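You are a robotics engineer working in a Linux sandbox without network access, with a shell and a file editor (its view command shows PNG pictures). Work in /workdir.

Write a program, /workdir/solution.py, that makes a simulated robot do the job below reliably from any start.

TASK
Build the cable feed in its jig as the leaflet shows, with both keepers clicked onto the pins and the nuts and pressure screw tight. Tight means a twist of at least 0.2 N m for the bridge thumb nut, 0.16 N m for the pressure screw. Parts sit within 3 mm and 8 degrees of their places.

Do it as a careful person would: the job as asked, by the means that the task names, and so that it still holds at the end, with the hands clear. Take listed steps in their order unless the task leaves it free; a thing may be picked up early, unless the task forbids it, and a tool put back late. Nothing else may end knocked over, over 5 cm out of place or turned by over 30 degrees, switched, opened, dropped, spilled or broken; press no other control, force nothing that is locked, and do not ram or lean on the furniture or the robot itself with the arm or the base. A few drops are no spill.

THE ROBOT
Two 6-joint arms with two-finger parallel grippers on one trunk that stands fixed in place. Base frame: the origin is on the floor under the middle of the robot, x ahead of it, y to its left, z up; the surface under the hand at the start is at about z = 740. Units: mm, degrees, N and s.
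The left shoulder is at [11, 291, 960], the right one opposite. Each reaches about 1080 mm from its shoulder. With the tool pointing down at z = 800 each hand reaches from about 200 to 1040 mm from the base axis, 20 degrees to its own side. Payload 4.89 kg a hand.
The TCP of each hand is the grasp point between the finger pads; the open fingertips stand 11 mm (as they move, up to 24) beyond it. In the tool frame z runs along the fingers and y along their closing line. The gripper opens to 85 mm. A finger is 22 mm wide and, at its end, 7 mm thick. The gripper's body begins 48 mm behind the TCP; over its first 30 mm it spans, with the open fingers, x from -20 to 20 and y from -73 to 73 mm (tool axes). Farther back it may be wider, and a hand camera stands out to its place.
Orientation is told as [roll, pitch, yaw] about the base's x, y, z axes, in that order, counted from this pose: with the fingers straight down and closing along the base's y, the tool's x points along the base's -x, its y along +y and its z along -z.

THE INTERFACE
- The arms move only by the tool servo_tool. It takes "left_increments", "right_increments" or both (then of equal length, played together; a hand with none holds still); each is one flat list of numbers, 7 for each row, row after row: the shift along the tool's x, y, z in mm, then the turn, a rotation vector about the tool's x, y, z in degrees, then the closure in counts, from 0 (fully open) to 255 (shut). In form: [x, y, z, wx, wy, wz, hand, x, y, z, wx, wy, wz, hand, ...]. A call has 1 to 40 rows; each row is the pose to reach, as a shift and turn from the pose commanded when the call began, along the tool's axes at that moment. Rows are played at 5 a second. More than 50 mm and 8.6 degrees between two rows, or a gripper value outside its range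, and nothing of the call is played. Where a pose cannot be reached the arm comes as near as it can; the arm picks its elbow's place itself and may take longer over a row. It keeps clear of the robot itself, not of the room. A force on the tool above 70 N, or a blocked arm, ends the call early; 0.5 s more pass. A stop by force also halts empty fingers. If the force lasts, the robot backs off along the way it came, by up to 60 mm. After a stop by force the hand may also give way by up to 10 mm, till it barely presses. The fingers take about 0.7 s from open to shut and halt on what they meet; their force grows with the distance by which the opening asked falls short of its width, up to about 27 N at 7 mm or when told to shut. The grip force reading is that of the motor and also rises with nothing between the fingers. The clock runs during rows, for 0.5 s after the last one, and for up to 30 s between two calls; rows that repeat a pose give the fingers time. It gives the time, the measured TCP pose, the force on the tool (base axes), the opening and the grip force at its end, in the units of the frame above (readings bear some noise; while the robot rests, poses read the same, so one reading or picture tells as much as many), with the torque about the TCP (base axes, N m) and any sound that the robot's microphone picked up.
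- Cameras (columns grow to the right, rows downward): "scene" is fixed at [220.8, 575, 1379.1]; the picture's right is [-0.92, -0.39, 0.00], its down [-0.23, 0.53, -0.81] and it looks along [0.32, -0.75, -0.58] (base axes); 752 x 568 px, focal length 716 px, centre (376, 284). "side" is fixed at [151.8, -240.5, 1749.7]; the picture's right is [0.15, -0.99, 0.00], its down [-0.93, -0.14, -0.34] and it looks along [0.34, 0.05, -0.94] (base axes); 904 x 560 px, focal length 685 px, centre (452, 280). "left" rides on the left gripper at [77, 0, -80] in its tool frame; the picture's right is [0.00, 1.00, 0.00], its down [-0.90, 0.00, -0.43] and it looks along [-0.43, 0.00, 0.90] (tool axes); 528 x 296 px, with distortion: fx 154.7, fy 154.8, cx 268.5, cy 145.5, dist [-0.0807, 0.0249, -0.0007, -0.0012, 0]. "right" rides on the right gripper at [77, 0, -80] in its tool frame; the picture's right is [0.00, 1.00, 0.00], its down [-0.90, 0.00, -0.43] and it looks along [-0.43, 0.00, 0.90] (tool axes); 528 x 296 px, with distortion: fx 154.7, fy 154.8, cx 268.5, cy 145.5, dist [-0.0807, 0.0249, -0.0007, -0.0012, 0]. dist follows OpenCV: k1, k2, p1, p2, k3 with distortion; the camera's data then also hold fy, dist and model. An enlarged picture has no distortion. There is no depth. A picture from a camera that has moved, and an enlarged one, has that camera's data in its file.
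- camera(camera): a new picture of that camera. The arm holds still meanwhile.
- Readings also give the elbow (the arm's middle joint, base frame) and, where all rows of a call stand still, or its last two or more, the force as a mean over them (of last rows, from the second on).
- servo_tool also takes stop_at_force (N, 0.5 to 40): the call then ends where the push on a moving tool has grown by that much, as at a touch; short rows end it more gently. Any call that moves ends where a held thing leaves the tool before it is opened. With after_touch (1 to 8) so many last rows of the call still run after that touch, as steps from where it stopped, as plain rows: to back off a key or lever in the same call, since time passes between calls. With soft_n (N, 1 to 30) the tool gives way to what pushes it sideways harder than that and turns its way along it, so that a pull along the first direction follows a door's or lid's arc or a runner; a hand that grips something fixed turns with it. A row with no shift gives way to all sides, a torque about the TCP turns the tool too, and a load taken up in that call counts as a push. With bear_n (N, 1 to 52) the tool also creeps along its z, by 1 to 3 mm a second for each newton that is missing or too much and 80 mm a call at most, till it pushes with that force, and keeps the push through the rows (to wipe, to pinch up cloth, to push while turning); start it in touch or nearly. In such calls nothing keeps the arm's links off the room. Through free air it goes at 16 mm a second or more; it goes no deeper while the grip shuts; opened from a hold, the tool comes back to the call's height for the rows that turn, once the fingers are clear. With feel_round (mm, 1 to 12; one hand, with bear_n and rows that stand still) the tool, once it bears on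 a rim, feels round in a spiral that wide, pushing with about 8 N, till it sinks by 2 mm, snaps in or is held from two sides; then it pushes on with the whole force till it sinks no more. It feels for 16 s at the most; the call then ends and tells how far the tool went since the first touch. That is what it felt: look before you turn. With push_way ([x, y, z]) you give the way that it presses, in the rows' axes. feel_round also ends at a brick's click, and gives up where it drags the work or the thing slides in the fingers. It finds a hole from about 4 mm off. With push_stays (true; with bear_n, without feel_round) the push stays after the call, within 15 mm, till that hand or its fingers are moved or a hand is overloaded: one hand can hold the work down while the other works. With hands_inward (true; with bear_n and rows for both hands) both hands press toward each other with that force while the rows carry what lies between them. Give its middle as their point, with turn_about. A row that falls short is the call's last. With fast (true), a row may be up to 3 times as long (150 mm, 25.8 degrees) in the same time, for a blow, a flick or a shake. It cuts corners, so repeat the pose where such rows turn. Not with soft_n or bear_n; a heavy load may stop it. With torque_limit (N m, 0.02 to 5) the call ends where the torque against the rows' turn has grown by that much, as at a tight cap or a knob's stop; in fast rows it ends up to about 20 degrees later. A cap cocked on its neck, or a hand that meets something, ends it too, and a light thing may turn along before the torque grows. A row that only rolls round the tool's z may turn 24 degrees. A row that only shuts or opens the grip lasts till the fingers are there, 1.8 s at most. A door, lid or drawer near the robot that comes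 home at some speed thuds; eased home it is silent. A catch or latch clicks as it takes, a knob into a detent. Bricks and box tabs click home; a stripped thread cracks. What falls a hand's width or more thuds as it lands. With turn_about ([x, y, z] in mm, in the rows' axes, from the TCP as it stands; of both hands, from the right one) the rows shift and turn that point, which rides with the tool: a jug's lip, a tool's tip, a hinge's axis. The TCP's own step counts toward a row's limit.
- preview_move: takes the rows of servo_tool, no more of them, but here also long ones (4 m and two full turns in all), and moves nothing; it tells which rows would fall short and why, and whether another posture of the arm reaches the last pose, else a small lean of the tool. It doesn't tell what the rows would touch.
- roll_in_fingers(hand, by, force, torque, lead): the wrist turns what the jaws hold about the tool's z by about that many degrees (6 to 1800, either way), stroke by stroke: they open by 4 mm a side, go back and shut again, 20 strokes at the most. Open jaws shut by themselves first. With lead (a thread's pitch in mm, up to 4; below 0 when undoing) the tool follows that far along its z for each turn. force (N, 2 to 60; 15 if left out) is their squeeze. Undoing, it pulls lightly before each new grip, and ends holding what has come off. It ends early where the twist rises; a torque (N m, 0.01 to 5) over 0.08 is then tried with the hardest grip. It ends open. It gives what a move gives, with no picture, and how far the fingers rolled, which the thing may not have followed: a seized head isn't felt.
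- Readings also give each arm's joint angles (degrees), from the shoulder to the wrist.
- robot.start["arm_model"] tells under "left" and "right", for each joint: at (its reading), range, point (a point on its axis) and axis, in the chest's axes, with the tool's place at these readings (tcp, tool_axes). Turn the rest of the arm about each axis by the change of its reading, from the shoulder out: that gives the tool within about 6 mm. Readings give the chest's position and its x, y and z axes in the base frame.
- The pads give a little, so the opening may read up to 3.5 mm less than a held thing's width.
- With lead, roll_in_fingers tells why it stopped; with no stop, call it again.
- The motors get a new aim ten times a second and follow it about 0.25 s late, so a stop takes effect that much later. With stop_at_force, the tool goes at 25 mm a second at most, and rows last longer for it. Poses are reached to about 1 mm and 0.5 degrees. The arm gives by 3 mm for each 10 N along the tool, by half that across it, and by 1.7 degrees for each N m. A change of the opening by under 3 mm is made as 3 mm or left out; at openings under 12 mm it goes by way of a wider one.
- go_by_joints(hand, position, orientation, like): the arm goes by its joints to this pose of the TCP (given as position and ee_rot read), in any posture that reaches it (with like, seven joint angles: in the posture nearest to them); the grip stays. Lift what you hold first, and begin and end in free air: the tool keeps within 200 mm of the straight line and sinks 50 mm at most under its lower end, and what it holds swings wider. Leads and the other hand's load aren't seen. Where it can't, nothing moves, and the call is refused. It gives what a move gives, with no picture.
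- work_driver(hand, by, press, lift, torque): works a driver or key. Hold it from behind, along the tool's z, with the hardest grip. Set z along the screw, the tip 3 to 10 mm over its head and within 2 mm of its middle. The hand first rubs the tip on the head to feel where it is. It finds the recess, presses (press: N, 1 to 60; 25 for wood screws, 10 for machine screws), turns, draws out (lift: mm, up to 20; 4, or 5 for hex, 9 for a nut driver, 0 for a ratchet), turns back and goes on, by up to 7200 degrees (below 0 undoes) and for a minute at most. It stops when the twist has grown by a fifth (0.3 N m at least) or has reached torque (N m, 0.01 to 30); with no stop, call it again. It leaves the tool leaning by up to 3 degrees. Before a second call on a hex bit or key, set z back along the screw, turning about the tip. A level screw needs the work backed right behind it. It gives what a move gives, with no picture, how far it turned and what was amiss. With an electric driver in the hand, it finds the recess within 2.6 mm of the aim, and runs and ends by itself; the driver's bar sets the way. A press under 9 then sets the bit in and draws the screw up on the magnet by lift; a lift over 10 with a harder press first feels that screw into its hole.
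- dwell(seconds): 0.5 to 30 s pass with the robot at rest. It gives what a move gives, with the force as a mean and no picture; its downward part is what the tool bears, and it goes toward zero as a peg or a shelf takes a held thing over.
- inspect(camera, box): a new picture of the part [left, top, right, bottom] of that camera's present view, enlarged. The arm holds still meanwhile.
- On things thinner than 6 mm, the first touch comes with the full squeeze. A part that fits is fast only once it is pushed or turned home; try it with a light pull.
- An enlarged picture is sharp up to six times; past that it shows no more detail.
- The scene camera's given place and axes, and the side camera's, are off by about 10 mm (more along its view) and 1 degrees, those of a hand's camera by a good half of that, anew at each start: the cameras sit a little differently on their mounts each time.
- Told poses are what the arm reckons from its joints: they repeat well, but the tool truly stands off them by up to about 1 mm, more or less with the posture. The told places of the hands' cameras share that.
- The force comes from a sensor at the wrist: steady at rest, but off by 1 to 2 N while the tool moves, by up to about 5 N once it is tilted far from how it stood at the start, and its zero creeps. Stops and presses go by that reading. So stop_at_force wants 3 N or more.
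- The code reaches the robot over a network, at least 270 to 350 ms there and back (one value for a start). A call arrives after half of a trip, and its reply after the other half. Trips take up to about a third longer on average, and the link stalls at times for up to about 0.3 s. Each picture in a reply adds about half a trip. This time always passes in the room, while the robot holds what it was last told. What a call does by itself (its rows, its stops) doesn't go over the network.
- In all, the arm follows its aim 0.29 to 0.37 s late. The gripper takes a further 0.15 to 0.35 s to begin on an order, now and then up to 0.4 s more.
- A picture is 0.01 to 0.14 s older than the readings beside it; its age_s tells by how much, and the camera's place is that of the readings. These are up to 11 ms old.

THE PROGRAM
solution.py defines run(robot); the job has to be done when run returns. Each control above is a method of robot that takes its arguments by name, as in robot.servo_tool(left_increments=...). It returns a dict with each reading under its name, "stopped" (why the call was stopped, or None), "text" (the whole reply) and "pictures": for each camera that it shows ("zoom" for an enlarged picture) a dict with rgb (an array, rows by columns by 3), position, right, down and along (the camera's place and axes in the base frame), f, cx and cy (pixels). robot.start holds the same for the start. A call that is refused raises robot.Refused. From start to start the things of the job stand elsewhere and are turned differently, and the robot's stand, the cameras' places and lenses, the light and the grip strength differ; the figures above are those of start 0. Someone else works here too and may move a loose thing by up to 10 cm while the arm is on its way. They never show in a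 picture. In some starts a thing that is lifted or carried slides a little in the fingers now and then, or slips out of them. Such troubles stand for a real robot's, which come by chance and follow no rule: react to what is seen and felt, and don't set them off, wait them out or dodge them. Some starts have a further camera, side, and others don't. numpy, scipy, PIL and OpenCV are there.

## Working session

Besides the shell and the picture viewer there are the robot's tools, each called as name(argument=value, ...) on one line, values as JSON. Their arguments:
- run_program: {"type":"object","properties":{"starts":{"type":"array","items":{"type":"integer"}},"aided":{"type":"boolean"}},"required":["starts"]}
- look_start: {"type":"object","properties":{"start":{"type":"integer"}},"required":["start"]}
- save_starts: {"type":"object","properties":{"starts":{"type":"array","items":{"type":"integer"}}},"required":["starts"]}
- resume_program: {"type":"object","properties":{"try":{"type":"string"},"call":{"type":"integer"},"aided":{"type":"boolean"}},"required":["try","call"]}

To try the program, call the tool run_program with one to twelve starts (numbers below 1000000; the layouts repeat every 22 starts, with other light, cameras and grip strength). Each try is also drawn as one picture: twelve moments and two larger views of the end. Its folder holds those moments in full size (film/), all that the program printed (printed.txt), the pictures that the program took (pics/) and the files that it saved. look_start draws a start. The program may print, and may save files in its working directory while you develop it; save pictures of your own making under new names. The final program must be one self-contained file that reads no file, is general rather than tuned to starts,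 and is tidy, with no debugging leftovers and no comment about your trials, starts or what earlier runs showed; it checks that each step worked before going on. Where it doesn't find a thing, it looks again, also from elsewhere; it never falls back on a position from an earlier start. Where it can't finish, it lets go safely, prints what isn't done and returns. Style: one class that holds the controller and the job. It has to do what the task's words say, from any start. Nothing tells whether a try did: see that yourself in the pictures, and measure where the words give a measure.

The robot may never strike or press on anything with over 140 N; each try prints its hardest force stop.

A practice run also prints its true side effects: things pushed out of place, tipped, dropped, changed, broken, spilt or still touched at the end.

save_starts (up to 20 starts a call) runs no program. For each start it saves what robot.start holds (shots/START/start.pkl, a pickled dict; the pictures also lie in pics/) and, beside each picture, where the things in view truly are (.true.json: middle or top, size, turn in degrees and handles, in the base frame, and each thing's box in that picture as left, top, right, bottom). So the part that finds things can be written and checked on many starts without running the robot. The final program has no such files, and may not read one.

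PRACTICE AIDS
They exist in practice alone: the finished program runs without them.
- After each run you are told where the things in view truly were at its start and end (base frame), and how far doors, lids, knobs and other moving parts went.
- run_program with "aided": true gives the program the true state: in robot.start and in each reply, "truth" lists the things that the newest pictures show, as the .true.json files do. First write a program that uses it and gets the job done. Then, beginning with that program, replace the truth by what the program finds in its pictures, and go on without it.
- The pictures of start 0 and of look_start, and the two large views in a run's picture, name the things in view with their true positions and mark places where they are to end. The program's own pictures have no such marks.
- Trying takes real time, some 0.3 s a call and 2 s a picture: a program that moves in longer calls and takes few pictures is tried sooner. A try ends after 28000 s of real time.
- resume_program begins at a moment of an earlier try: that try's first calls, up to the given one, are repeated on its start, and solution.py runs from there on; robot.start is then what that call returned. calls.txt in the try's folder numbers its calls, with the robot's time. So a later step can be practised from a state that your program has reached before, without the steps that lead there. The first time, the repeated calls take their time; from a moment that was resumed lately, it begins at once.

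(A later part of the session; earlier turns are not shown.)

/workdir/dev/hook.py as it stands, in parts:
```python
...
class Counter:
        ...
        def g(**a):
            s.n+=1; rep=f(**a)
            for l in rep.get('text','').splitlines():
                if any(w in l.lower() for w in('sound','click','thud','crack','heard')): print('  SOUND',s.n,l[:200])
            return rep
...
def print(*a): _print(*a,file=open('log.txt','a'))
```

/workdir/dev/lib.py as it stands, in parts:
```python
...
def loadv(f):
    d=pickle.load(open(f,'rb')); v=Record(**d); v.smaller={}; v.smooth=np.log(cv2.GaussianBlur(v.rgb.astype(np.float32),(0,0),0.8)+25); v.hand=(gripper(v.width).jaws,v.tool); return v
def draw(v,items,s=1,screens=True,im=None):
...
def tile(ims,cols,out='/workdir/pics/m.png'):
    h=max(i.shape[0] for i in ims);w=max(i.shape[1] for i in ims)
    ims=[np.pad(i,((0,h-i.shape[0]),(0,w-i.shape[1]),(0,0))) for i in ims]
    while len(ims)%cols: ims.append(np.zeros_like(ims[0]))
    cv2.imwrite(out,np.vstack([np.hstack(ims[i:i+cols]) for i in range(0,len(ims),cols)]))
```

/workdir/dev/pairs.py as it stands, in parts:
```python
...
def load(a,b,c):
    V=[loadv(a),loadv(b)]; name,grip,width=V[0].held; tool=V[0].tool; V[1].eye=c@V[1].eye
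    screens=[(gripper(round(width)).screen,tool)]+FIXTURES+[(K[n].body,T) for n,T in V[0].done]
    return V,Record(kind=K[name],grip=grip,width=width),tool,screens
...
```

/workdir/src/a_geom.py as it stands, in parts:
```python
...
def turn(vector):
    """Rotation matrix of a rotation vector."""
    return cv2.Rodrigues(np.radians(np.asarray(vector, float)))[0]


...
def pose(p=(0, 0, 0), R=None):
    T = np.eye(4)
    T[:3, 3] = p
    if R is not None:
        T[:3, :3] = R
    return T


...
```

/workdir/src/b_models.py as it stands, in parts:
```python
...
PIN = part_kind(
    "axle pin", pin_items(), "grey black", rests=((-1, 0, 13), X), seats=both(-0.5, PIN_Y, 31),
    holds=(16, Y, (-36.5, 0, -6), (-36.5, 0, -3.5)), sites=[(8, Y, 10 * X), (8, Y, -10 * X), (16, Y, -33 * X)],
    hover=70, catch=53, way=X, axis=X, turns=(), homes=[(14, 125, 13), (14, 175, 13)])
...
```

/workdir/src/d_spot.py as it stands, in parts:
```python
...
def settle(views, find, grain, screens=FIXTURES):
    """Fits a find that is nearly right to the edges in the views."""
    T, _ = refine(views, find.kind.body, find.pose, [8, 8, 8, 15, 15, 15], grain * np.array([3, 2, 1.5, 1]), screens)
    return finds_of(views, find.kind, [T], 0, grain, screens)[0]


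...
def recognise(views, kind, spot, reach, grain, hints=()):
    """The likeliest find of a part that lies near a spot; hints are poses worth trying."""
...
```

run_program(starts=[23,24,30,32,35,38,39,43])

```text
start 23: the program ran to its end; ended at 1995 s after 673 calls; force stops 0; side effects: none; picture: runs/020_start23/film.png
truly, at the start (base frame, mm): lower roller middle [437.0, 343.0, 758.0], turned -65.0 degrees; axle pin middle [624.0, 220.0, 770.0], turned -90.0 degrees; cable guide middle [670.0, 330.0, 774.0], turned -90.0 degrees; spring sleeve middle [647.0, -102.0, 784.0], turned 44.0 degrees; post bushing middle [690.0, 9.0, 769.0], turned 136.0 degrees; lower roller middle [527.0, 115.0, 775.0], turned 12.0 degrees; axle pin middle [624.0, 270.0, 770.0], turned -90.0 degrees; cable guide middle [670.0, 388.0, 774.0], turned -90.0 degrees; spring sleeve middle [701.0, -204.0, 784.0], turned 170.0 degrees; post bushing middle [558.0, -256.0, 752.0], turned 136.0 degrees; roller yoke middle [517.0, -29.0, 769.0], turned -112.0 degrees; top roller middle [684.0, 114.0, 775.0], turned -152.0 degrees; roller hood middle [479.0, -252.0, 757.0], turned 178.0 degrees; feed bridge middle [695.0, -90.0, 770.0], turned -90.0 degrees; pin keeper middle [600.0, 330.0, 776.0], turned -90.0 degrees; bridge thumb nut middle [561.0, -155.0, 765.0], turned 163.0 degrees
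truly, at the end (base frame, mm): lower roller middle [611.0, 74.0, 787.0], turned -90.0 degrees; axle pin middle [610.0, 116.0, 788.0], turned -90.0 degrees; cable guide middle [629.0, 95.0, 803.0], turned -90.0 degrees; spring sleeve middle [611.0, 152.0, 794.0], turned 46.0 degrees; post bushing middle [611.0, 152.0, 835.0], turned 176.0 degrees; lower roller middle [611.0, 116.0, 787.0], turned 90.0 degrees; axle pin middle [609.0, 74.0, 788.0], turned -90.0 degrees; cable guide middle [592.0, 95.0, 803.0], turned -90.0 degrees; spring sleeve middle [610.0, 38.0, 794.0], turned 166.0 degrees; post bushing middle [610.0, 38.0, 835.0], turned 55.0 degrees; roller yoke middle [611.0, 96.0, 833.0], turned 90.0 degrees; top roller middle [611.0, 96.0, 831.0], turned 89.0 degrees; roller hood middle [611.0, 96.0, 847.0], turned 89.0 degrees; feed bridge middle [611.0, 96.0, 870.0], turned -90.0 degrees; pin keeper middle [639.0, 116.0, 799.0], turned -90.0 degrees; bridge thumb nut middle [611.0, 152.0, 881.0], turned -142.0 degrees

start 24: the program ran to its end; ended at 1812 s after 629 calls; force stops 0; side effects: none; picture: runs/020_start24/film.png
truly, at the start (base frame, mm): lower roller middle [578.0, -94.0, 775.0], turned 27.0 degrees; axle pin middle [674.0, 20.0, 770.0], turned -90.0 degrees; cable guide middle [720.0, 130.0, 774.0], turned -90.0 degrees; spring sleeve middle [629.0, -345.0, 784.0], turned 13.0 degrees; post bushing middle [550.0, -273.0, 769.0], turned 23.0 degrees; lower roller middle [479.0, 97.0, 758.0], turned 154.0 degrees; axle pin middle [674.0, 70.0, 770.0], turned -90.0 degrees; cable guide middle [720.0, 188.0, 774.0], turned -90.0 degrees; spring sleeve middle [738.0, -168.0, 784.0], turned 101.0 degrees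; post bushing middle [597.0, -262.0, 769.0], turned 4.0 degrees; roller yoke middle [533.0, -167.0, 769.0], turned -16.0 degrees; top roller middle [471.0, 14.0, 758.0], turned -4.0 degrees; roller hood middle [653.0, -473.0, 750.0], turned 138.0 degrees; feed bridge middle [745.0, -290.0, 770.0], turned -90.0 degrees; pin keeper middle [650.0, 130.0, 776.0], turned -90.0 degrees; bridge thumb nut middle [539.0, -389.0, 765.0], turned 131.0 degrees
truly, at the end (base frame, mm): lower roller middle [661.0, -84.0, 787.0], turned 90.0 degrees; axle pin middle [660.0, -84.0, 788.0], turned -90.0 degrees; cable guide middle [678.0, -105.0, 803.0], turned -90.0 degrees; spring sleeve middle [660.0, -162.0, 794.0], turned 15.0 degrees; post bushing middle [660.0, -162.0, 835.0], turned 23.0 degrees; lower roller middle [661.0, -126.0, 787.0], turned 90.0 degrees; axle pin middle [659.0, -126.0, 788.0], turned -90.0 degrees; cable guide middle [642.0, -106.0, 803.0], turned -91.0 degrees; spring sleeve middle [660.0, -48.0, 794.0], turned 105.0 degrees; post bushing middle [660.0, -48.0, 835.0], turned 11.0 degrees; roller yoke middle [660.0, -105.0, 833.0], turned -91.0 degrees; top roller middle [660.0, -105.0, 831.0], turned -90.0 degrees; roller hood middle [659.0, -105.0, 847.0], turned 89.0 degrees; feed bridge middle [660.0, -105.0, 870.0], turned -90.0 degrees; pin keeper middle [689.0, -84.0, 799.0], turned -90.0 degrees; bridge thumb nut middle [660.0, -162.0, 881.0], turned 81.0 degrees

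start 30: the program ran to its end; ended at 1781 s after 633 calls; force stops 0; side effects: none; picture: runs/020_start30/film.png
truly, at the start (base frame, mm): lower roller middle [686.0, -5.0, 775.0], turned -94.0 degrees; axle pin middle [624.0, 70.0, 770.0], turned -90.0 degrees; cable guide middle [670.0, 180.0, 774.0], turned -90.0 degrees; spring sleeve middle [549.0, -341.0, 784.0], turned -102.0 degrees; post bushing middle [482.0, -424.0, 752.0], turned 37.0 degrees; lower roller middle [489.0, -46.0, 775.0], turned 126.0 degrees; axle pin middle [624.0, 120.0, 770.0], turned -90.0 degrees; cable guide middle [670.0, 238.0, 774.0], turned -90.0 degrees; spring sleeve middle [558.0, -232.0, 784.0], turned 65.0 degrees; post bushing middle [554.0, -301.0, 769.0], turned 64.0 degrees; roller yoke middle [485.0, -225.0, 769.0], turned -91.0 degrees; top roller middle [556.0, 212.0, 775.0], turned 4.0 degrees; roller hood middle [698.0, -381.0, 767.0], turned 35.0 degrees; feed bridge middle [695.0, -240.0, 770.0], turned -90.0 degrees; pin keeper middle [600.0, 180.0, 776.0], turned -90.0 degrees; bridge thumb nut middle [693.0, -119.0, 765.0], turned -113.0 degrees
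truly, at the end (base frame, mm): lower roller middle [611.0, -76.0, 787.0], turned 90.0 degrees; axle pin middle [609.0, -34.0, 788.0], turned -90.0 degrees; cable guide middle [628.0, -55.0, 803.0], turned -90.0 degrees; spring sleeve middle [610.0, -112.0, 794.0], turned -103.0 degrees; post bushing middle [610.0, -112.0, 835.0], turned 31.0 degrees; lower roller middle [611.0, -34.0, 787.0], turned -90.0 degrees; axle pin middle [609.0, -76.0, 788.0], turned -91.0 degrees; cable guide middle [592.0, -55.0, 803.0], turned -90.0 degrees; spring sleeve middle [611.0, 2.0, 794.0], turned 76.0 degrees; post bushing middle [611.0, 2.0, 835.0], turned 70.0 degrees; roller yoke middle [610.0, -55.0, 833.0], turned -90.0 degrees; top roller middle [610.0, -55.0, 831.0], turned -90.0 degrees; roller hood middle [610.0, -55.0, 847.0], turned -91.0 degrees; feed bridge middle [610.0, -55.0, 870.0], turned -90.0 degrees; pin keeper middle [639.0, -34.0, 799.0], turned -90.0 degrees; bridge thumb nut middle [611.0, 2.0, 881.0], turned 165.0 degrees

start 32: the program ran to its end; ended at 2770 s after 959 calls; force stops 0; side effects: none; picture: runs/020_start32/film.png
truly, at the start (base frame, mm): lower roller middle [283.0, 211.0, 758.0], turned -38.0 degrees; axle pin middle [474.0, 170.0, 770.0], turned -90.0 degrees; cable guide middle [520.0, 280.0, 774.0], turned -90.0 degrees; spring sleeve middle [427.0, -85.0, 784.0], turned -90.0 degrees; post bushing middle [563.0, -14.0, 769.0], turned -157.0 degrees; lower roller middle [286.0, 74.0, 758.0], turned -61.0 degrees; axle pin middle [474.0, 220.0, 770.0], turned -90.0 degrees; cable guide middle [520.0, 338.0, 774.0], turned -90.0 degrees; spring sleeve middle [488.0, -65.0, 784.0], turned -139.0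 degrees; post bushing middle [375.0, -222.0, 769.0], turned 176.0 degrees; roller yoke middle [361.0, -54.0, 769.0], turned 78.0 degrees; top roller middle [572.0, 108.0, 775.0], turned 129.0 degrees; roller hood middle [543.0, -268.0, 767.0], turned 53.0 degrees; feed bridge middle [545.0, -140.0, 770.0], turned -90.0 degrees; pin keeper middle [450.0, 280.0, 776.0], turned -90.0 degrees; bridge thumb nut middle [399.0, -281.0, 765.0], turned -5.0 degrees
truly, at the end (base frame, mm): lower roller middle [461.0, 24.0, 787.0], turned -90.0 degrees; axle pin middle [459.0, 66.0, 788.0], turned -90.0 degrees; cable guide middle [478.0, 45.0, 803.0], turned -91.0 degrees; spring sleeve middle [461.0, -12.0, 794.0], turned -94.0 degrees; post bushing middle [460.0, 102.0, 835.0], turned -144.0 degrees; lower roller middle [461.0, 66.0, 787.0], turned 90.0 degrees; axle pin middle [459.0, 24.0, 788.0], turned 90.0 degrees; cable guide middle [442.0, 45.0, 803.0], turned -90.0 degrees; spring sleeve middle [460.0, 102.0, 794.0], turned -118.0 degrees; post bushing middle [460.0, -12.0, 835.0], turned 173.0 degrees; roller yoke middle [460.0, 44.0, 833.0], turned -90.0 degrees; top roller middle [460.0, 45.0, 831.0], turned 90.0 degrees; roller hood middle [460.0, 44.0, 847.0], turned -90.0 degrees; feed bridge middle [460.0, 45.0, 870.0], turned -91.0 degrees; pin keeper middle [489.0, 66.0, 798.0], turned -91.0 degrees; bridge thumb nut middle [461.0, 102.0, 881.0], turned 65.0 degrees

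start 35: the program ran to its end; ended at 1863 s after 636 calls; force stops 0; side effects: none; picture: runs/020_start35/film.png
truly, at the start (base frame, mm): lower roller middle [626.0, 67.0, 775.0], turned -138.0 degrees; axle pin middle [574.0, 120.0, 770.0], turned -90.0 degrees; cable guide middle [620.0, 230.0, 774.0], turned -90.0 degrees; spring sleeve middle [550.0, -221.0, 784.0], turned 174.0 degrees; post bushing middle [479.0, -218.0, 769.0], turned 140.0 degrees; lower roller middle [420.0, 181.0, 775.0], turned -31.0 degrees; axle pin middle [574.0, 170.0, 770.0], turned -90.0 degrees; cable guide middle [620.0, 288.0, 774.0], turned -90.0 degrees; spring sleeve middle [478.0, -262.0, 784.0], turned 93.0 degrees; post bushing middle [731.0, -263.0, 752.0], turned -41.0 degrees; roller yoke middle [458.0, -93.0, 769.0], turned 91.0 degrees; top roller middle [373.0, 61.0, 758.0], turned -155.0 degrees; roller hood middle [491.0, -344.0, 764.0], turned -126.0 degrees; feed bridge middle [645.0, -190.0, 770.0], turned -90.0 degrees; pin keeper middle [550.0, 230.0, 776.0], turned -90.0 degrees; bridge thumb nut middle [431.0, -231.0, 765.0], turned -45.0 degrees
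truly, at the end (base frame, mm): lower roller middle [561.0, 16.0, 787.0], turned -90.0 degrees; axle pin middle [559.0, 16.0, 788.0], turned -90.0 degrees; cable guide middle [578.0, -5.0, 803.0], turned -90.0 degrees; spring sleeve middle [560.0, 52.0, 794.0], turned 164.0 degrees; post bushing middle [560.0, 52.0, 835.0], turned 138.0 degrees; lower roller middle [561.0, -25.0, 787.0], turned -90.0 degrees; axle pin middle [559.0, -25.0, 788.0], turned -90.0 degrees; cable guide middle [542.0, -4.0, 803.0], turned -90.0 degrees; spring sleeve middle [559.0, -61.0, 794.0], turned 84.0 degrees; post bushing middle [560.0, -62.0, 835.0], turned -178.0 degrees; roller yoke middle [560.0, -5.0, 833.0], turned 90.0 degrees; top roller middle [560.0, -4.0, 831.0], turned 90.0 degrees; roller hood middle [560.0, -4.0, 847.0], turned 89.0 degrees; feed bridge middle [560.0, -5.0, 870.0], turned -90.0 degrees; pin keeper middle [589.0, 16.0, 799.0], turned -90.0 degrees; bridge thumb nut middle [560.0, 52.0, 881.0], turned -94.0 degrees

start 38: the program ran to its end; ended at 1951 s after 643 calls; force stops 0; side effects: none; picture: runs/020_start38/film.png
truly, at the start (base frame, mm): lower roller middle [478.0, 116.0, 758.0], turned -64.0 degrees; axle pin middle [674.0, 170.0, 770.0], turned -90.0 degrees; cable guide middle [720.0, 280.0, 774.0], turned -90.0 degrees; spring sleeve middle [574.0, -203.0, 784.0], turned -46.0 degrees; post bushing middle [538.0, -333.0, 752.0], turned 48.0 degrees; lower roller middle [543.0, 349.0, 775.0], turned 163.0 degrees; axle pin middle [674.0, 220.0, 770.0], turned -90.0 degrees; cable guide middle [720.0, 338.0, 774.0], turned -90.0 degrees; spring sleeve middle [754.0, -20.0, 784.0], turned -146.0 degrees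; post bushing middle [696.0, -180.0, 769.0], turned -104.0 degrees; roller yoke middle [532.0, -61.0, 769.0], turned 124.0 degrees; top roller middle [479.0, 291.0, 758.0], turned 57.0 degrees; roller hood middle [718.0, -318.0, 750.0], turned -92.0 degrees; feed bridge middle [745.0, -140.0, 770.0], turned -90.0 degrees; pin keeper middle [650.0, 280.0, 776.0], turned -90.0 degrees; bridge thumb nut middle [693.0, -123.0, 765.0], turned -102.0 degrees
truly, at the end (base frame, mm): lower roller middle [662.0, 66.0, 787.0], turned 90.0 degrees; axle pin middle [660.0, 66.0, 788.0], turned -90.0 degrees; cable guide middle [679.0, 45.0, 803.0], turned -90.0 degrees; spring sleeve middle [660.0, -12.0, 794.0], turned -46.0 degrees; post bushing middle [660.0, -12.0, 835.0], turned -43.0 degrees; lower roller middle [661.0, 24.0, 787.0], turned 89.0 degrees; axle pin middle [659.0, 24.0, 788.0], turned -91.0 degrees; cable guide middle [643.0, 45.0, 803.0], turned -90.0 degrees; spring sleeve middle [661.0, 102.0, 794.0], turned -139.0 degrees; post bushing middle [661.0, 102.0, 835.0], turned -110.0 degrees; roller yoke middle [660.0, 45.0, 833.0], turned 90.0 degrees; top roller middle [661.0, 46.0, 831.0], turned -90.0 degrees; roller hood middle [660.0, 45.0, 847.0], turned -90.0 degrees; feed bridge middle [660.0, 45.0, 870.0], turned -90.0 degrees; pin keeper middle [689.0, 66.0, 799.0], turned -90.0 degrees; bridge thumb nut middle [661.0, 102.0, 881.0], turned 165.0 degrees

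start 39: the program ran to its end; ended at 1885 s after 647 calls; force stops 0; side effects: none; picture: runs/020_start39/film.png
truly, at the start (base frame, mm): lower roller middle [573.0, -17.0, 775.0], turned -30.0 degrees; axle pin middle [524.0, 70.0, 770.0], turned -90.0 degrees; cable guide middle [570.0, 180.0, 774.0], turned -90.0 degrees; spring sleeve middle [570.0, -134.0, 784.0], turned -70.0 degrees; post bushing middle [476.0, -263.0, 769.0], turned -115.0 degrees; lower roller middle [321.0, -32.0, 758.0], turned -103.0 degrees; axle pin middle [524.0, 120.0, 770.0], turned -90.0 degrees; cable guide middle [570.0, 238.0, 774.0], turned -90.0 degrees; spring sleeve middle [570.0, -420.0, 767.0], turned -65.0 degrees; post bushing middle [433.0, -216.0, 769.0], turned 143.0 degrees; roller yoke middle [410.0, -113.0, 769.0], turned -80.0 degrees; top roller middle [626.0, 172.0, 775.0], turned -123.0 degrees; roller hood middle [389.0, -369.0, 767.0], turned 118.0 degrees; feed bridge middle [595.0, -240.0, 770.0], turned -90.0 degrees; pin keeper middle [500.0, 180.0, 776.0], turned -90.0 degrees; bridge thumb nut middle [505.0, -182.0, 765.0], turned 88.0 degrees
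truly, at the end (base frame, mm): lower roller middle [511.0, -76.0, 787.0], turned -90.0 degrees; axle pin middle [509.0, -34.0, 788.0], turned -90.0 degrees; cable guide middle [528.0, -55.0, 803.0], turned -90.0 degrees; spring sleeve middle [511.0, 2.0, 794.0], turned -74.0 degrees; post bushing middle [510.0, -112.0, 835.0], turned -111.0 degrees; lower roller middle [511.0, -34.0, 787.0], turned -90.0 degrees; axle pin middle [509.0, -76.0, 788.0], turned -90.0 degrees; cable guide middle [492.0, -55.0, 803.0], turned -90.0 degrees; spring sleeve middle [510.0, -112.0, 794.0], turned -73.0 degrees; post bushing middle [511.0, 2.0, 835.0], turned 145.0 degrees; roller yoke middle [510.0, -55.0, 833.0], turned -90.0 degrees; top roller middle [509.0, -55.0, 831.0], turned 89.0 degrees; roller hood middle [510.0, -55.0, 847.0], turned 89.0 degrees; feed bridge middle [510.0, -55.0, 870.0], turned -90.0 degrees; pin keeper middle [539.0, -34.0, 799.0], turned -90.0 degrees; bridge thumb nut middle [511.0, 2.0, 881.0], turned 1.0 degrees

start 43: the program ran to its end; ended at 2158 s after 738 calls; force stops 0; side effects: none; picture: runs/020_start43/film.png
truly, at the start (base frame, mm): lower roller middle [670.0, 143.0, 775.0], turned 137.0 degrees; axle pin middle [574.0, 70.0, 770.0], turned -90.0 degrees; cable guide middle [620.0, 180.0, 774.0], turned -90.0 degrees; spring sleeve middle [623.0, -128.0, 784.0], turned 53.0 degrees; post bushing middle [527.0, -240.0, 769.0], turned -90.0 degrees; lower roller middle [371.0, 220.0, 758.0], turned -10.0 degrees; axle pin middle [574.0, 120.0, 770.0], turned -90.0 degrees; cable guide middle [620.0, 238.0, 774.0], turned -90.0 degrees; spring sleeve middle [437.0, -116.0, 784.0], turned -145.0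 degrees; post bushing middle [635.0, -351.0, 769.0], turned -131.0 degrees; roller yoke middle [434.0, -227.0, 769.0], turned -92.0 degrees; top roller middle [421.0, -50.0, 775.0], turned -178.0 degrees; roller hood middle [584.0, -424.0, 750.0], turned 105.0 degrees; feed bridge middle [645.0, -240.0, 770.0], turned -90.0 degrees; pin keeper middle [550.0, 180.0, 776.0], turned -90.0 degrees; bridge thumb nut middle [462.0, -416.0, 748.0], turned 118.0 degrees
truly, at the end (base frame, mm): lower roller middle [561.0, -34.0, 787.0], turned -90.0 degrees; axle pin middle [560.0, -34.0, 788.0], turned -90.0 degrees; cable guide middle [578.0, -55.0, 803.0], turned -90.0 degrees; spring sleeve middle [561.0, 2.0, 794.0], turned 48.0 degrees; post bushing middle [561.0, 2.0, 835.0], turned 47.0 degrees; lower roller middle [561.0, -76.0, 787.0], turned -90.0 degrees; axle pin middle [559.0, -76.0, 788.0], turned -90.0 degrees; cable guide middle [543.0, -55.0, 803.0], turned -90.0 degrees; spring sleeve middle [560.0, -113.0, 794.0], turned 137.0 degrees; post bushing middle [560.0, -112.0, 835.0], turned -132.0 degrees; roller yoke middle [560.0, -55.0, 833.0], turned 90.0 degrees; top roller middle [561.0, -55.0, 831.0], turned 90.0 degrees; roller hood middle [561.0, -55.0, 847.0], turned 89.0 degrees; feed bridge middle [560.0, -55.0, 870.0], turned -91.0 degrees; pin keeper middle [589.0, -34.0, 799.0], turned -91.0 degrees; bridge thumb nut middle [560.0, -112.0, 881.0], turned -114.0 degrees
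```

```bash
cd /workdir; for f in runs/020_*/log.txt; do echo $f; awk '/^=== step/{s=$3" "$4" "$5} /Trouble|Error|pop|thud|crack|secured|glide missed/{print "   ",s,":",substr($0,1,150)} /^insert/{n[s]++} END{for(k in n) if(n[k]>3) print "    probes",k,n[k]}' $f; grep -c snap $f; grep "^rolled" $f | grep -c "torque asked"; tail -1 $f; done
```

```text
runs/020_start23/log.txt
    11 top roller : Trouble: the top roller is no longer where it was.
    12 post bushing : Trouble: the post bushing is not in its place.
2
3
=== end call 672
runs/020_start24/log.txt
    5 pin keeper : glide missed [ 60.11 -71.44 201.88] [ 72.09 -89.78 208.06] clock: 512.5 | left_position: [719.7, -177.6, 959.3] | left_ee_rot: [-0.2, -0.1, 0.0] | lef
    5 pin keeper : glide missed [ 60.21 -72.44 202.09] [ 72.09 -89.78 208.06] clock: 513.6 | left_position: [719.8, -178.6, 959.5] | left_ee_rot: [-0.2, -0.1, 0.0] | lef
    5 pin keeper : Trouble: the left hand was held up.
2
3
=== end call 628
runs/020_start30/log.txt
2
3
=== end call 632
runs/020_start32/log.txt
    3 axle pin : Trouble: the axle pin slipped out of the fingers.
    3 axle pin :   SOUND 189 heard: thud
    3 axle pin : Trouble: the axle pin slipped out of the fingers.
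    11 top roller : Trouble: the top roller slipped out of the fingers.
    12 post bushing : Trouble: the post bushing is not in its place.
    14 roller hood : Trouble: the roller hood slipped out of the fingers.
    14 roller hood : Trouble: the roller hood slipped out of the fingers.
    17 thumb nut : glide missed [-159.63   72.52  292.54] [-163.07   53.81  292.24] clock: 2208.5 | left_position: [300.8, 117.7, 1050.0] | left_ee_rot: [-63.7, -1.2, 24
    17 thumb nut : glide missed [-159.63   72.52  292.54] [-163.07   53.81  292.24] clock: 2209.8 | left_position: [300.8, 117.7, 1050.0] | left_ee_rot: [-63.8, -1.2, 24
    17 thumb nut : Trouble: the left hand was held up.
    17 thumb nut : Trouble: the thumb nut is not tight.
2
3
=== end call 958
runs/020_start35/log.txt
2
3
=== end call 635
runs/020_start38/log.txt
2
3
=== end call 642
runs/020_start39/log.txt
2
3
=== end call 646
runs/020_start43/log.txt
    10 roller yoke : Trouble: the roller yoke slipped out of the fingers.
    12 post bushing : Trouble: the post bushing slipped out of the fingers.
2
3
=== end call 737
```

```bash
cd /workdir && awk '/^=== step 17/,/^=== step 18/' runs/020_start32/log.txt | cut -c1-260; grep "glide missed" runs/020_start24/log.txt runs/020_start32/log.txt | cut -c1-800 | sed -n '1p;3p'
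```

```text
=== step 17 thumb nut call 830 clock 2161.1 real 2308
examine thumb nut -> thumb nut [-116.79 -346.88   -4.22] [ 0.  1. -0.] 1.17 0.63
plan right pass 23.0 40 [-116.97 -336.44    9.71  -44.99   -0.78    0.     91.  ]
last look 0.94 0.61 [ 0.84  0.49 -0.02] [ 0.02  0.   -0.36]
  call 839 right {'stop_at_force': 7} at [-116.48 -336.33   10.39] off aim [-0.41 -0.38  0.69] F [-1.6 -0.8 -1.8] w 38.4 | 
clasp thumb nut 26 25.2
preview right hand would fall short: row 14 (row 14: joint 6 at its end (1 is at the shoulder); short by 2.0 mm and 51.0 degrees; another posture of the arm reaches the last pose)
meeting [-102.19  -76.75  247.65   61.18   28.53    0.    -65.  ] [-135.74   -4.8   265.45  -61.18  -28.53    0.     25.  ]
glide missed [-159.63   72.52  292.54] [-163.07   53.81  292.24] clock: 2208.5 | left_position: [300.8, 117.7, 1050.0] | left_ee_rot: [-63.7, -1.2, 24.5] | left_wrist_force: [0.7, 2.4, 0.0] | left_torque: [-0.12, 0.01, -0.28] | left_width: 35.5 | left_grip_for
glide missed [-159.63   72.52  292.54] [-163.07   53.81  292.24] clock: 2209.8 | left_position: [300.8, 117.7, 1050.0] | left_ee_rot: [-63.8, -1.2, 24.5] | left_wrist_force: [1.1, 2.2, -0.1] | left_torque: [-0.12, 0.02, -0.3] | left_width: 35.5 | left_grip_for
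Trouble: the left hand was held up.
  call 851 right {'stop_at_force': 4} at [ -85.36 -280.84   26.27] off aim [-0.01  0.16  2.62] F [-1.   0.9  0.9] w 25.2 | stopped in row 14 (right hand): the force on the tool changed by as much as was asked; the
set down [ -95. -285.    0.] [ -85.35 -281.     26.65  -17.22   41.57    0.     22.5 ] [-0.  1.  0.] [-0.01  0.16 -0.38]
examine thumb nut -> thumb nut [ -94.59 -285.23   12.78] [ 0.  1. -0.] 1.1 0.6
plan right pass 2.8 40 [ -84.42 -281.03   26.48    0.      0.      0.     22.45]
last look 1.07 0.69 [ 0.02  0.13 -0.04] [ 0.03 -0.08  0.29]
  call 862 right {'stop_at_force': 7} at [ -84.26 -280.75   26.47] off aim [0.18 0.11 0.01] F [-0.9  0.3  0.5] w 40.5 | 
clasp thumb nut 26 24.8
meeting [-110.    -74.14  254.14   45.      0.      0.    -90.  ] [-110.     -7.38  301.52  -45.      0.      0.     -0.  ]
   fits [(0.76, 1.83), (0.75, 1.82), (0.75, 1.81), (0.76, 1.8), (0.76, 1.79), (0.72, 1.73)]
in hand 0.76 [ 0.67 -0.06 -0.37] [ 0.   -0.34 -0.01]
  call 873 left {'stop_at_force': 7} at [-109.63  -39.35  270.69] off aim [ 0.69 -0.15  0.23] F [0.9 1.1 0. ] w 35.5 | 
clasp thumb nut 26 25.2
twin [  0.   -57.   148.91   0.    -0.     0.    -0.  ] room 6.0
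watch [  38.59 -199.12  304.46   43.47   11.65    0.    105.  ]
jig seen left 0.82 [ 0.11 -0.19  0.02] [-0.01  0.   -0.01]
jig seen right 0.67 [ 0.08 -0.42 -0.01] [ 0.    0.   -0.05]
   fits [(0.72, 1.68), (0.7, 1.64), (0.71, 1.63), (0.72, 1.65), (0.71, 1.63), (0.59, 1.45)]
in hand 0.72 [ 0.87 -0.01  0.77] [ 0.02  0.77 -0.  ]
  call 885 left {'stop_at_force': 7} at [  0.84 -57.03 169.83] off aim [0.2  0.14 0.11] F [0.6 0.9 0.8] w 25.2 | 
  call 886 left {'stop_at_force': 7} at [  0.93 -57.02 157.13] off aim [0.29 0.15 9.91] F [0.1 0.3 0.7] w 25.2 | stopped in row 11 (left hand): the force on the tool changed by as much as was asked; the 
insert [0. 0. 0.] [0.29 0.15 7.41] [-0.07  0.24 -0.18]
rolled [-0.42  0.45  4.41] 170.71536773424137 38.4 : [[1.0, 0.0, 0.0], [0.0, 1.0, 0.0], [0.0, 0.0, 1.0]] | fingers rolled: 1090.0 | strokes: 7
rolled [-0.32  0.25  3.51] 170.7143704159173 38.4 : [[1.0, 0.0, 0.0], [0.0, 1.0, 0.0], [0.0, 0.0, 1.0]] | fingers rolled: 900.0 | strokes: 6
rolled [-0.21 -0.65  6.51] -9.183890796007733 0.0 : [[1.0, 0.0, 0.0], [0.0, 1.0, 0.0], [0.0, 0.0, 1.0]] | fingers rolled: 0.0 | strokes: 0 | stopped: the grip shut on nothing
Trouble: the thumb nut is not tight.
seated thumb nut 0.77 1.14 [ 0.1  -0.35 -1.01] [-0.17  0.46  0.  ]
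seated thumb nut 0.77 1.14 [ 0.08 -0.37 -0.99] [-0.04  0.28 -0.  ]
plan right fit 0.4 40 [  0.27 -57.29 143.89  -0.17   0.46   0.     0.  ]
last look 1.12 0.85 [ 0.4   0.48 -0.02] [-0.02 -0.03  0.02]
  call 904 right {'stop_at_force': 7} at [  0.62 -57.31 144.15] off aim [-0.03 -0.5   0.28] F [-0.9 -0.6  0.7] w 40.0 | 
clasp thumb nut 26 26.0
  call 906 right {'stop_at_force': 10} at [  0.62 -56.91 144.45] off aim [ 0.46  0.03 -0.  ] F [-1.  -0.7  0.8] w 26.0 | 
  call 907 right {'stop_at_force': 7} at [  0.62 -56.91 144.45] off aim [0.46 0.03 2.04] F [-1.9 -1.2  5.4] w 26.0 | 
insert [0. 0. 0.] [ 0.46  0.03 -0.46] [0.   0.03 0.  ]
rolled [-0.14 -0.07 -0.86] -114.59826986672381 39.3 [[1.0, 0.0, 0.0], [0.0, 1.0, 0.0], [0.0, 0.0, 1.0]] | fingers rolled: 78.0 | strokes: 3 | stopped: the twist at the wrist rose to the torque asked for
seated thumb nut 0.7 1.09 [-0.12 -0.54 -0.85] [ 0.19  0.15 -0.  ]
seated thumb nut 0.7 1.09 [-0.12 -0.54 -0.85] [ 0.19  0.15 -0.  ]
=== step 18 pressure screw call 918 clock 2520.6 real 2647
runs/020_start24/log.txt:glide missed [ 60.11 -71.44 201.88] [ 72.09 -89.78 208.06] clock: 512.5 | left_position: [719.7, -177.6, 959.3] | left_ee_rot: [-0.2, -0.1, 0.0] | left_wrist_force: [-0.1, 0.6, 0.3] | left_torque: [-0.08, 0.01, 0.03] | left_width: 28.8 | left_grip_force: 0.0 | left_joint angles: [33.5, 69.5, 0.0, 7.0, 76.7, 89.9, 33.5] | left_elbow: [388.0, 193.9, 1108.8] | left hand out of reach, approached as far as the arm can: row 8 (row 8: joint 3 at its end (1 is at the shoulder); short by 23.0 mm and 0.0 degrees) | right_position: [558.1, -535.0, 1068.3] | right_ee_rot: [0.0, 0.0, 0.0] | right_wrist_force: [-0.6, -0.3, -0.1] | right_torque: [0.01, -0.07, 0.01] | right_width: 85.1 | right_grip_force: 0.1 | right_joint angles: [-28.2, 1.2, 0.0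, 99.8, 100.9, 90.
runs/020_start32/log.txt:glide missed [-159.63   72.52  292.54] [-163.07   53.81  292.24] clock: 2208.5 | left_position: [300.8, 117.7, 1050.0] | left_ee_rot: [-63.7, -1.2, 24.5] | left_wrist_force: [0.7, 2.4, 0.0] | left_torque: [-0.12, 0.01, -0.28] | left_width: 35.5 | left_grip_force: 0.0 | left_joint angles: [-11.9, -55.2, 0.0, 158.1, 127.6, 29.2, 26.6] | left_elbow: [-280.0, 340.9, 1201.9] | left hand out of reach, approached as far as the arm can: row 14 (row 14: the arm would meet the robot's body; short by 19.0 mm and 4.0 degrees) | right_position: [358.0, -32.8, 1004.7] | right_ee_rot: [0.0, 67.4, -65.0] | right_wrist_force: [-0.3, 1.0, 2.1] | right_torque: [-0.41, -0.1, -0.01] | right_width: 25.2 | right_grip_force: 39.0 | right_joint angles: [7.2, 1.8, 0.0, 123.7, 89.2
```

View /workdir/runs/020_start32/film.png

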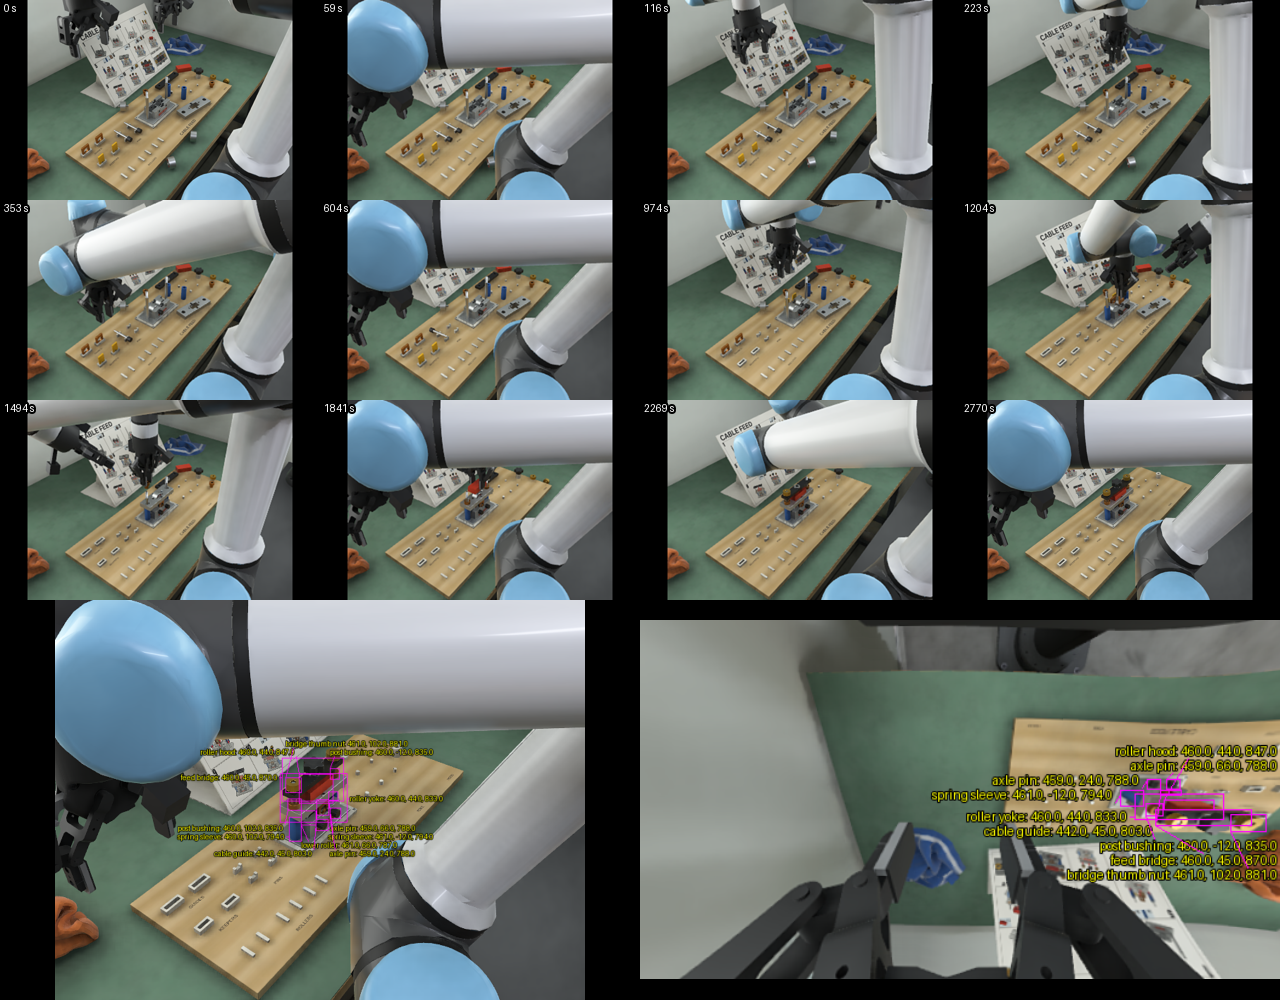

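```bash
cd /workdir && grep -h -B4 "slipped out" runs/020*/log.txt | grep -E "^  call|slipped|SOUND" | cut -c1-220 | head -30; python3 - <<'E'
import json,glob
for f in sorted(glob.glob('shots/*/pics/*scene*.true.json'),key=lambda f:int(f.split('/')[1]))[:22]:
    d=json.load(open(f)); L=d if isinstance(d,list) else d.get('things',d)
    for t in L:
        if 'bridge' in t['name'] and 'nut' not in t['name']: print(f.split('/')[1],round(t['middle'][0]-85),round(t['middle'][1]+185),end=' | ')
E
```

```text
  call 150 left {'stop_at_force': 7} at [-22.61 175.87  31.44] off aim [-0.27  0.29  0.32] F [-0.2  0.3  0.2] w 29.2 | 
  call 153 left {} at [-23.7  173.55 186.14] off aim [ 89.3  194.55 137.  ] F [-0.1  0.1  0.1] w 0.0 | stopped in row 8 (left hand): the held thing left the tool; the commanded pose is now the 
Trouble: the axle pin slipped out of the fingers.
  SOUND 189 heard: thud
  call 189 left {} at [ 41.21 175.66 194.26] off aim [151.21  96.34 -50.92] F [ 0.1  0.2 -0.4] w 0.0 | stopped in row 7 (left hand): the held thing left the tool; the commanded pose is now the 
Trouble: the axle pin slipped out of the fingers.
  call 543 left {'stop_at_force': 7} at [112.55  63.49  48.87] off aim [0.31 0.31 0.4 ] F [ 0.2  0.3 -0.3] w 34.3 | 
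  call 545 left {} at [113.28  63.37  72.77] off aim [1.04 0.19 0.3 ] F [ 0.4  0.7 -0.7] w 0.0 | stopped in row 4 (left hand): the held thing left the tool; the commanded pose is now the 
Trouble: the top roller slipped out of the fingers.
  call 681 right {'stop_at_force': 7} at [  81.73 -314.52   29.56] off aim [-0.23 -0.47  0.39] F [-0.3  0.3  0.1] w 45.6 | 
  call 684 right {} at [  80.53 -310.11  189.86] off aim [  80.53 -310.11   51.04] F [-0.1 -0.6 -0.5] w 0.0 | stopped in row 8 (right hand): the held thing left the tool; the commanded pose is now the
Trouble: the roller hood slipped out of the fingers.
  call 715 right {'stop_at_force': 7} at [  81.99 -326.52   29.05] off aim [ 0.17 -0.05 -0.09] F [-0.8  0.   0.7] w 45.2 | 
  call 717 right {} at [  82.03 -326.94   52.65] off aim [ 0.21 -0.46 -0.49] F [-0.5 -0.3  0.2] w 0.0 | stopped in row 4 (right hand): the held thing left the tool; the commanded pose is now the
Trouble: the roller hood slipped out of the fingers.
  call 393 right {'stop_at_force': 7} at [-125.44 -172.38   24.84] off aim [ 0.04 -0.47 -0.53] F [0.7 0.1 0.4] w 60.3 | 
  call 395 right {} at [-125.04 -172.06   49.54] off aim [ 0.43 -0.14  0.17] F [-0.3 -0.6 -1. ] w 35.7 | stopped in row 4 (right hand): the held thing left the tool; the commanded pose is now the
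Trouble: the roller yoke slipped out of the fingers.
  call 485 right {'stop_at_force': 7} at [ -31.92 -185.64   40.55] off aim [ 0.5  -0.61  0.09] F [ 0.4 -0.6 -0.3] w 35.7 | 
  call 488 right {} at [ -32.83 -185.23  161.15] off aim [ -32.83 -242.23  -24.08] F [ 0.2 -1.  -0.9] w 0.0 | stopped in row 5 (right hand): the held thing left the tool; the commanded pose is now the
Trouble: the post bushing slipped out of the fingers.Traceback (most recent call last):
  File "<stdin>", line 5, in <module>
KeyError: 'middle'
```

```bash
cd /workdir && awk '/^=== step 3/,/^=== step 4/' runs/020_start32/log.txt | cut -c1-200 | head -40; python3 - <<'E'
import json,glob
for f in sorted(glob.glob('shots/*/pics/*scene*.true.json'),key=lambda f:int(f.split('/')[1]))[:22]:
    d=json.load(open(f)); L=d if isinstance(d,list) else d.get('things',d)
    for t in L:
        if 'bridge' in t['name'] and 'nut' not in t['name']:
            p=[v for k,v in t.items() if isinstance(v,list) and len(v)==3][0]
            print(f.split('/')[1],round(p[0]-85),round(p[1]+185),end=' | ')
E
```

```text
=== step 3 axle pin call 141 clock 348.7 real 609
examine axle pin -> axle pin [ 14.01 174.86  13.  ] [0. 0. 1.] 0.83 0.7
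plan left fit 0.0 30 [-22.49 174.86  31.15   0.     0.     0.     0.  ]
last look 0.82 0.75 [ 0.15  0.55 -0.03] [ 0.    0.   -0.26]
  call 150 left {'stop_at_force': 7} at [-22.61 175.87  31.44] off aim [-0.27  0.29  0.32] F [-0.2  0.3  0.2] w 29.2 | 
clasp axle pin 16 15.6
twin [-37.   -21.    49.15   0.     0.     0.     0.  ] room 1.0
  call 153 left {} at [-23.7  173.55 186.14] off aim [ 89.3  194.55 137.  ] F [-0.1  0.1  0.1] w 0.0 | stopped in row 8 (left hand): the held thing left the tool; the commanded pose is now the 
Trouble: the axle pin slipped out of the fingers.
seated axle pin 0.26 0.37 [-0.31 -0.04 -0.74] [ 0.   -0.64  0.38]
seated axle pin 0.19 0.35 [-0.5   1.17 -0.11] [ 0.   -0.45  0.14]
survey 0 [('bridge', [85, -186, 11], 1.0, 1.19), ('yoke', [-100, -99, 8], 1.0, 1.05), ('screw', [-4, -299, 32], 1.0, 0.96), ('hood', [83, -314, 10], 1.0, 1.17), ('sleeve', [-34, -130, 27], 1.0, 1.16),
examine axle pin -> axle pin [ 33.95 174.85  12.54] [0.13 0.   0.99] 0.77 0.72
plan left pass 20.7 22 [ 40.76 174.87  34.23   0.08 -22.7    0.     0.19]
last look 0.68 0.68 [ 0.74  0.46 -0.05] [-0.    0.14 -0.38]
  call 184 left {'stop_at_force': 7} at [ 42.   175.48  33.96] off aim [ 0.44  0.18 -0.2 ] F [-0.3  0.6  0.3] w 21.6 | 
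clasp axle pin 8 8.0
meeting [-110.     79.32  245.18  -75.      0.      0.     90.  ] [-110.    -14.12  236.57   75.      0.      0.     90.  ]
  SOUND 189 heard: thud
  call 189 left {} at [ 41.21 175.66 194.26] off aim [151.21  96.34 -50.92] F [ 0.1  0.2 -0.4] w 0.0 | stopped in row 7 (left hand): the held thing left the tool; the commanded pose is now the 
Trouble: the axle pin slipped out of the fingers.
seated axle pin 0.23 0.36 [-0.36 -0.09 -0.41] [-0.   -0.71  0.25]
seated axle pin 0.24 0.37 [-0.36  1.81 -0.54] [ 0.   -1.06 -0.06]
survey 0 [('bridge', [85, -186, 11], 1.0, 1.18), ('yoke', [-100, -99, 8], 1.0, 1.08), ('screw', [-4, -299, 32], 1.0, 0.98), ('hood', [82, -314, 10], 1.0, 1.15), ('sleeve', [-34, -131, 27], 1.0, 1.14),
examine axle pin -> axle pin [ 31.38 177.75   5.91] [-0.08 -0.    1.  ] 0.6 0.59
survey 0 [('bridge', [85, -186, 11], 1.0, 1.18), ('yoke', [-100, -99, 8], 1.0, 1.07), ('screw', [-4, -299, 32], 1.0, 0.94), ('hood', [82, -314, 10], 1.0, 1.18), ('sleeve', [-34, -130, 27], 1.0, 1.16),
examine axle pin -> axle pin [ 30.88 176.47   9.62] [0.04 0.01 1.  ] 0.61 0.62
survey 1 [('bridge', [84, -185, 11], 1.0, 1.17), ('yoke', [-99, -99, 8], 1.0, 1.09), ('screw', [-4, -298, 32], 1.0, 0.99), ('hood', [81, -314, 10], 1.0, 1.17), ('sleeve', [-34, -129, 27], 1.0, 1.1), (
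examine axle pin -> axle pin [ 18.94 175.51  13.  ] [0. 0. 1.] 0.56 0.44
survey 2 [('bridge', [84, -185, 11], 1.0, 1.07), ('yoke', [-100, -99, 8], 1.0, 1.11), ('screw', [-4, -298, 32], 1.0, 0.91), ('hood', [82, -314, 10], 1.0, 1.19), ('sleeve', [-34, -130, 27], 1.0, 1.05),
examine axle pin -> axle pin [ 31.36 175.42  13.17] [0.14 0.   0.99] 0.77 0.73
plan left pass 9.9 22 [  8.09 175.35  32.56   0.12 -36.7    0.     0.18]
last look 0.73 0.76 [ 0.85  0.1  -0.03] [-0.    0.18 -0.27]
  call 286 left {'stop_at_force': 7} at [  8.6  175.78  32.6 ] off aim [-0.4   0.21 -0.01] F [-0.5  1.   0.3] w 21.6 | 
clasp axle pin 8 8.0
meeting [-119.79   68.22  255.38  -25.54  -30.43    0.   -119.27] [-78.98  -8.2  265.36  25.54  30.43   0.    95.99]
   fits [(0.65, 1.15), (0.64, 1.07), (0.61, 1.08), (0.62, 1.08), (0.31, 0.68), (0.29, 0.65)]
in hand 0.65 [-0.32 -0.2   0.14] [0.03 0.23 0.03]
  call 297 right {'stop_at_force': 7} at [-101.19   11.2   230.97] off aim [-0.16  0.23  0.05] F [1.2 1.  2. ] w 25.7 | 
clasp axle pin 16 16.0
0 560 -105 | 1 610 95 | 2 660 -105 | 3 610 45 | 4 510 -55 | 5 660 45 | 6 460 -55 | 7 510 45 | 8 610 -55 | 9 510 -55 | 10 460 45 | 11 510 -105 | 12 660 -5 | 13 560 -5 | 14 660 45 | 15 460 -105 | 16 660 45 | 17 510 -55 | 18 460 -5 | 19 610 45 | 20 560 -5 | 21 560 -55 | 
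```

```bash
cd /workdir && ls runs/020_start32/ | grep -E "^v.*_03_examine" ; cat > dev/t_pin32.py <<'E'
from lib import *
F=sorted(glob.glob('runs/020_start32/v*_03_examine.pkl')); ims=[]
for a,b in list(zip(F[::2],F[1::2]))[2:]:
    V=[loadv(a),loadv(b)]; spot=V[0].point; print(spot)
    T=pose((31.36,175.42,13.17),turn(Y*-8))
    f=settle(V,Record(kind=PIN,pose=T),0.6); print('true',f.score,f.pose[:3,3])
    t0=time.time(); g=recognise(V,PIN,spot[:2],9,0.6); print(' rec',g.score,g.pose[:3,3],g.pose[2,:3],time.time()-t0)
    ims+=[draw(v,[(PIN.body,f.pose)]) for v in V]
tile(ims[:4],2)
E
python3 dev/t_pin32.py
```

```text
v051_03_examine.pkl
v052_03_examine.pkl
v064_03_examine.pkl
v065_03_examine.pkl
v077_03_examine.pkl
v078_03_examine.pkl
v087_03_examine.pkl
v088_03_examine.pkl
v097_03_examine.pkl
v098_03_examine.pkl
v107_03_examine.pkl
v108_03_examine.pkl
[ 31.3  177.38   5.91]
true 0.5010295556963851 [ 30.65 175.27  14.71]
 rec 0.5280333500333656 [ 16.75 175.42  13.85] [-0.04 -0.    1.  ] 0.5800685882568359
[ 30.2  176.8    8.91]
true 0.4834947882703945 [ 30.67 175.38  13.76]
 rec 0.5510399839480982 [ 31.26 177.61   6.26] [-0.06  0.16  0.99] 0.6861529350280762
[ 30.49 175.98   5.91]
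true 0.5312771281992917 [ 30.73 175.25  13.85]
 rec 0.5632327240343336 [ 18.59 175.39  13.88] [-0.06 -0.    1.  ] 0.6482553482055664
[ 30.96 175.36  11.86]
true 0.49127630354121665 [ 31.25 174.8   13.02]
 rec 0.5178206026777996 [ 31.5  177.64   6.57] [-0.05  0.16  0.99] 0.6454267501831055
```

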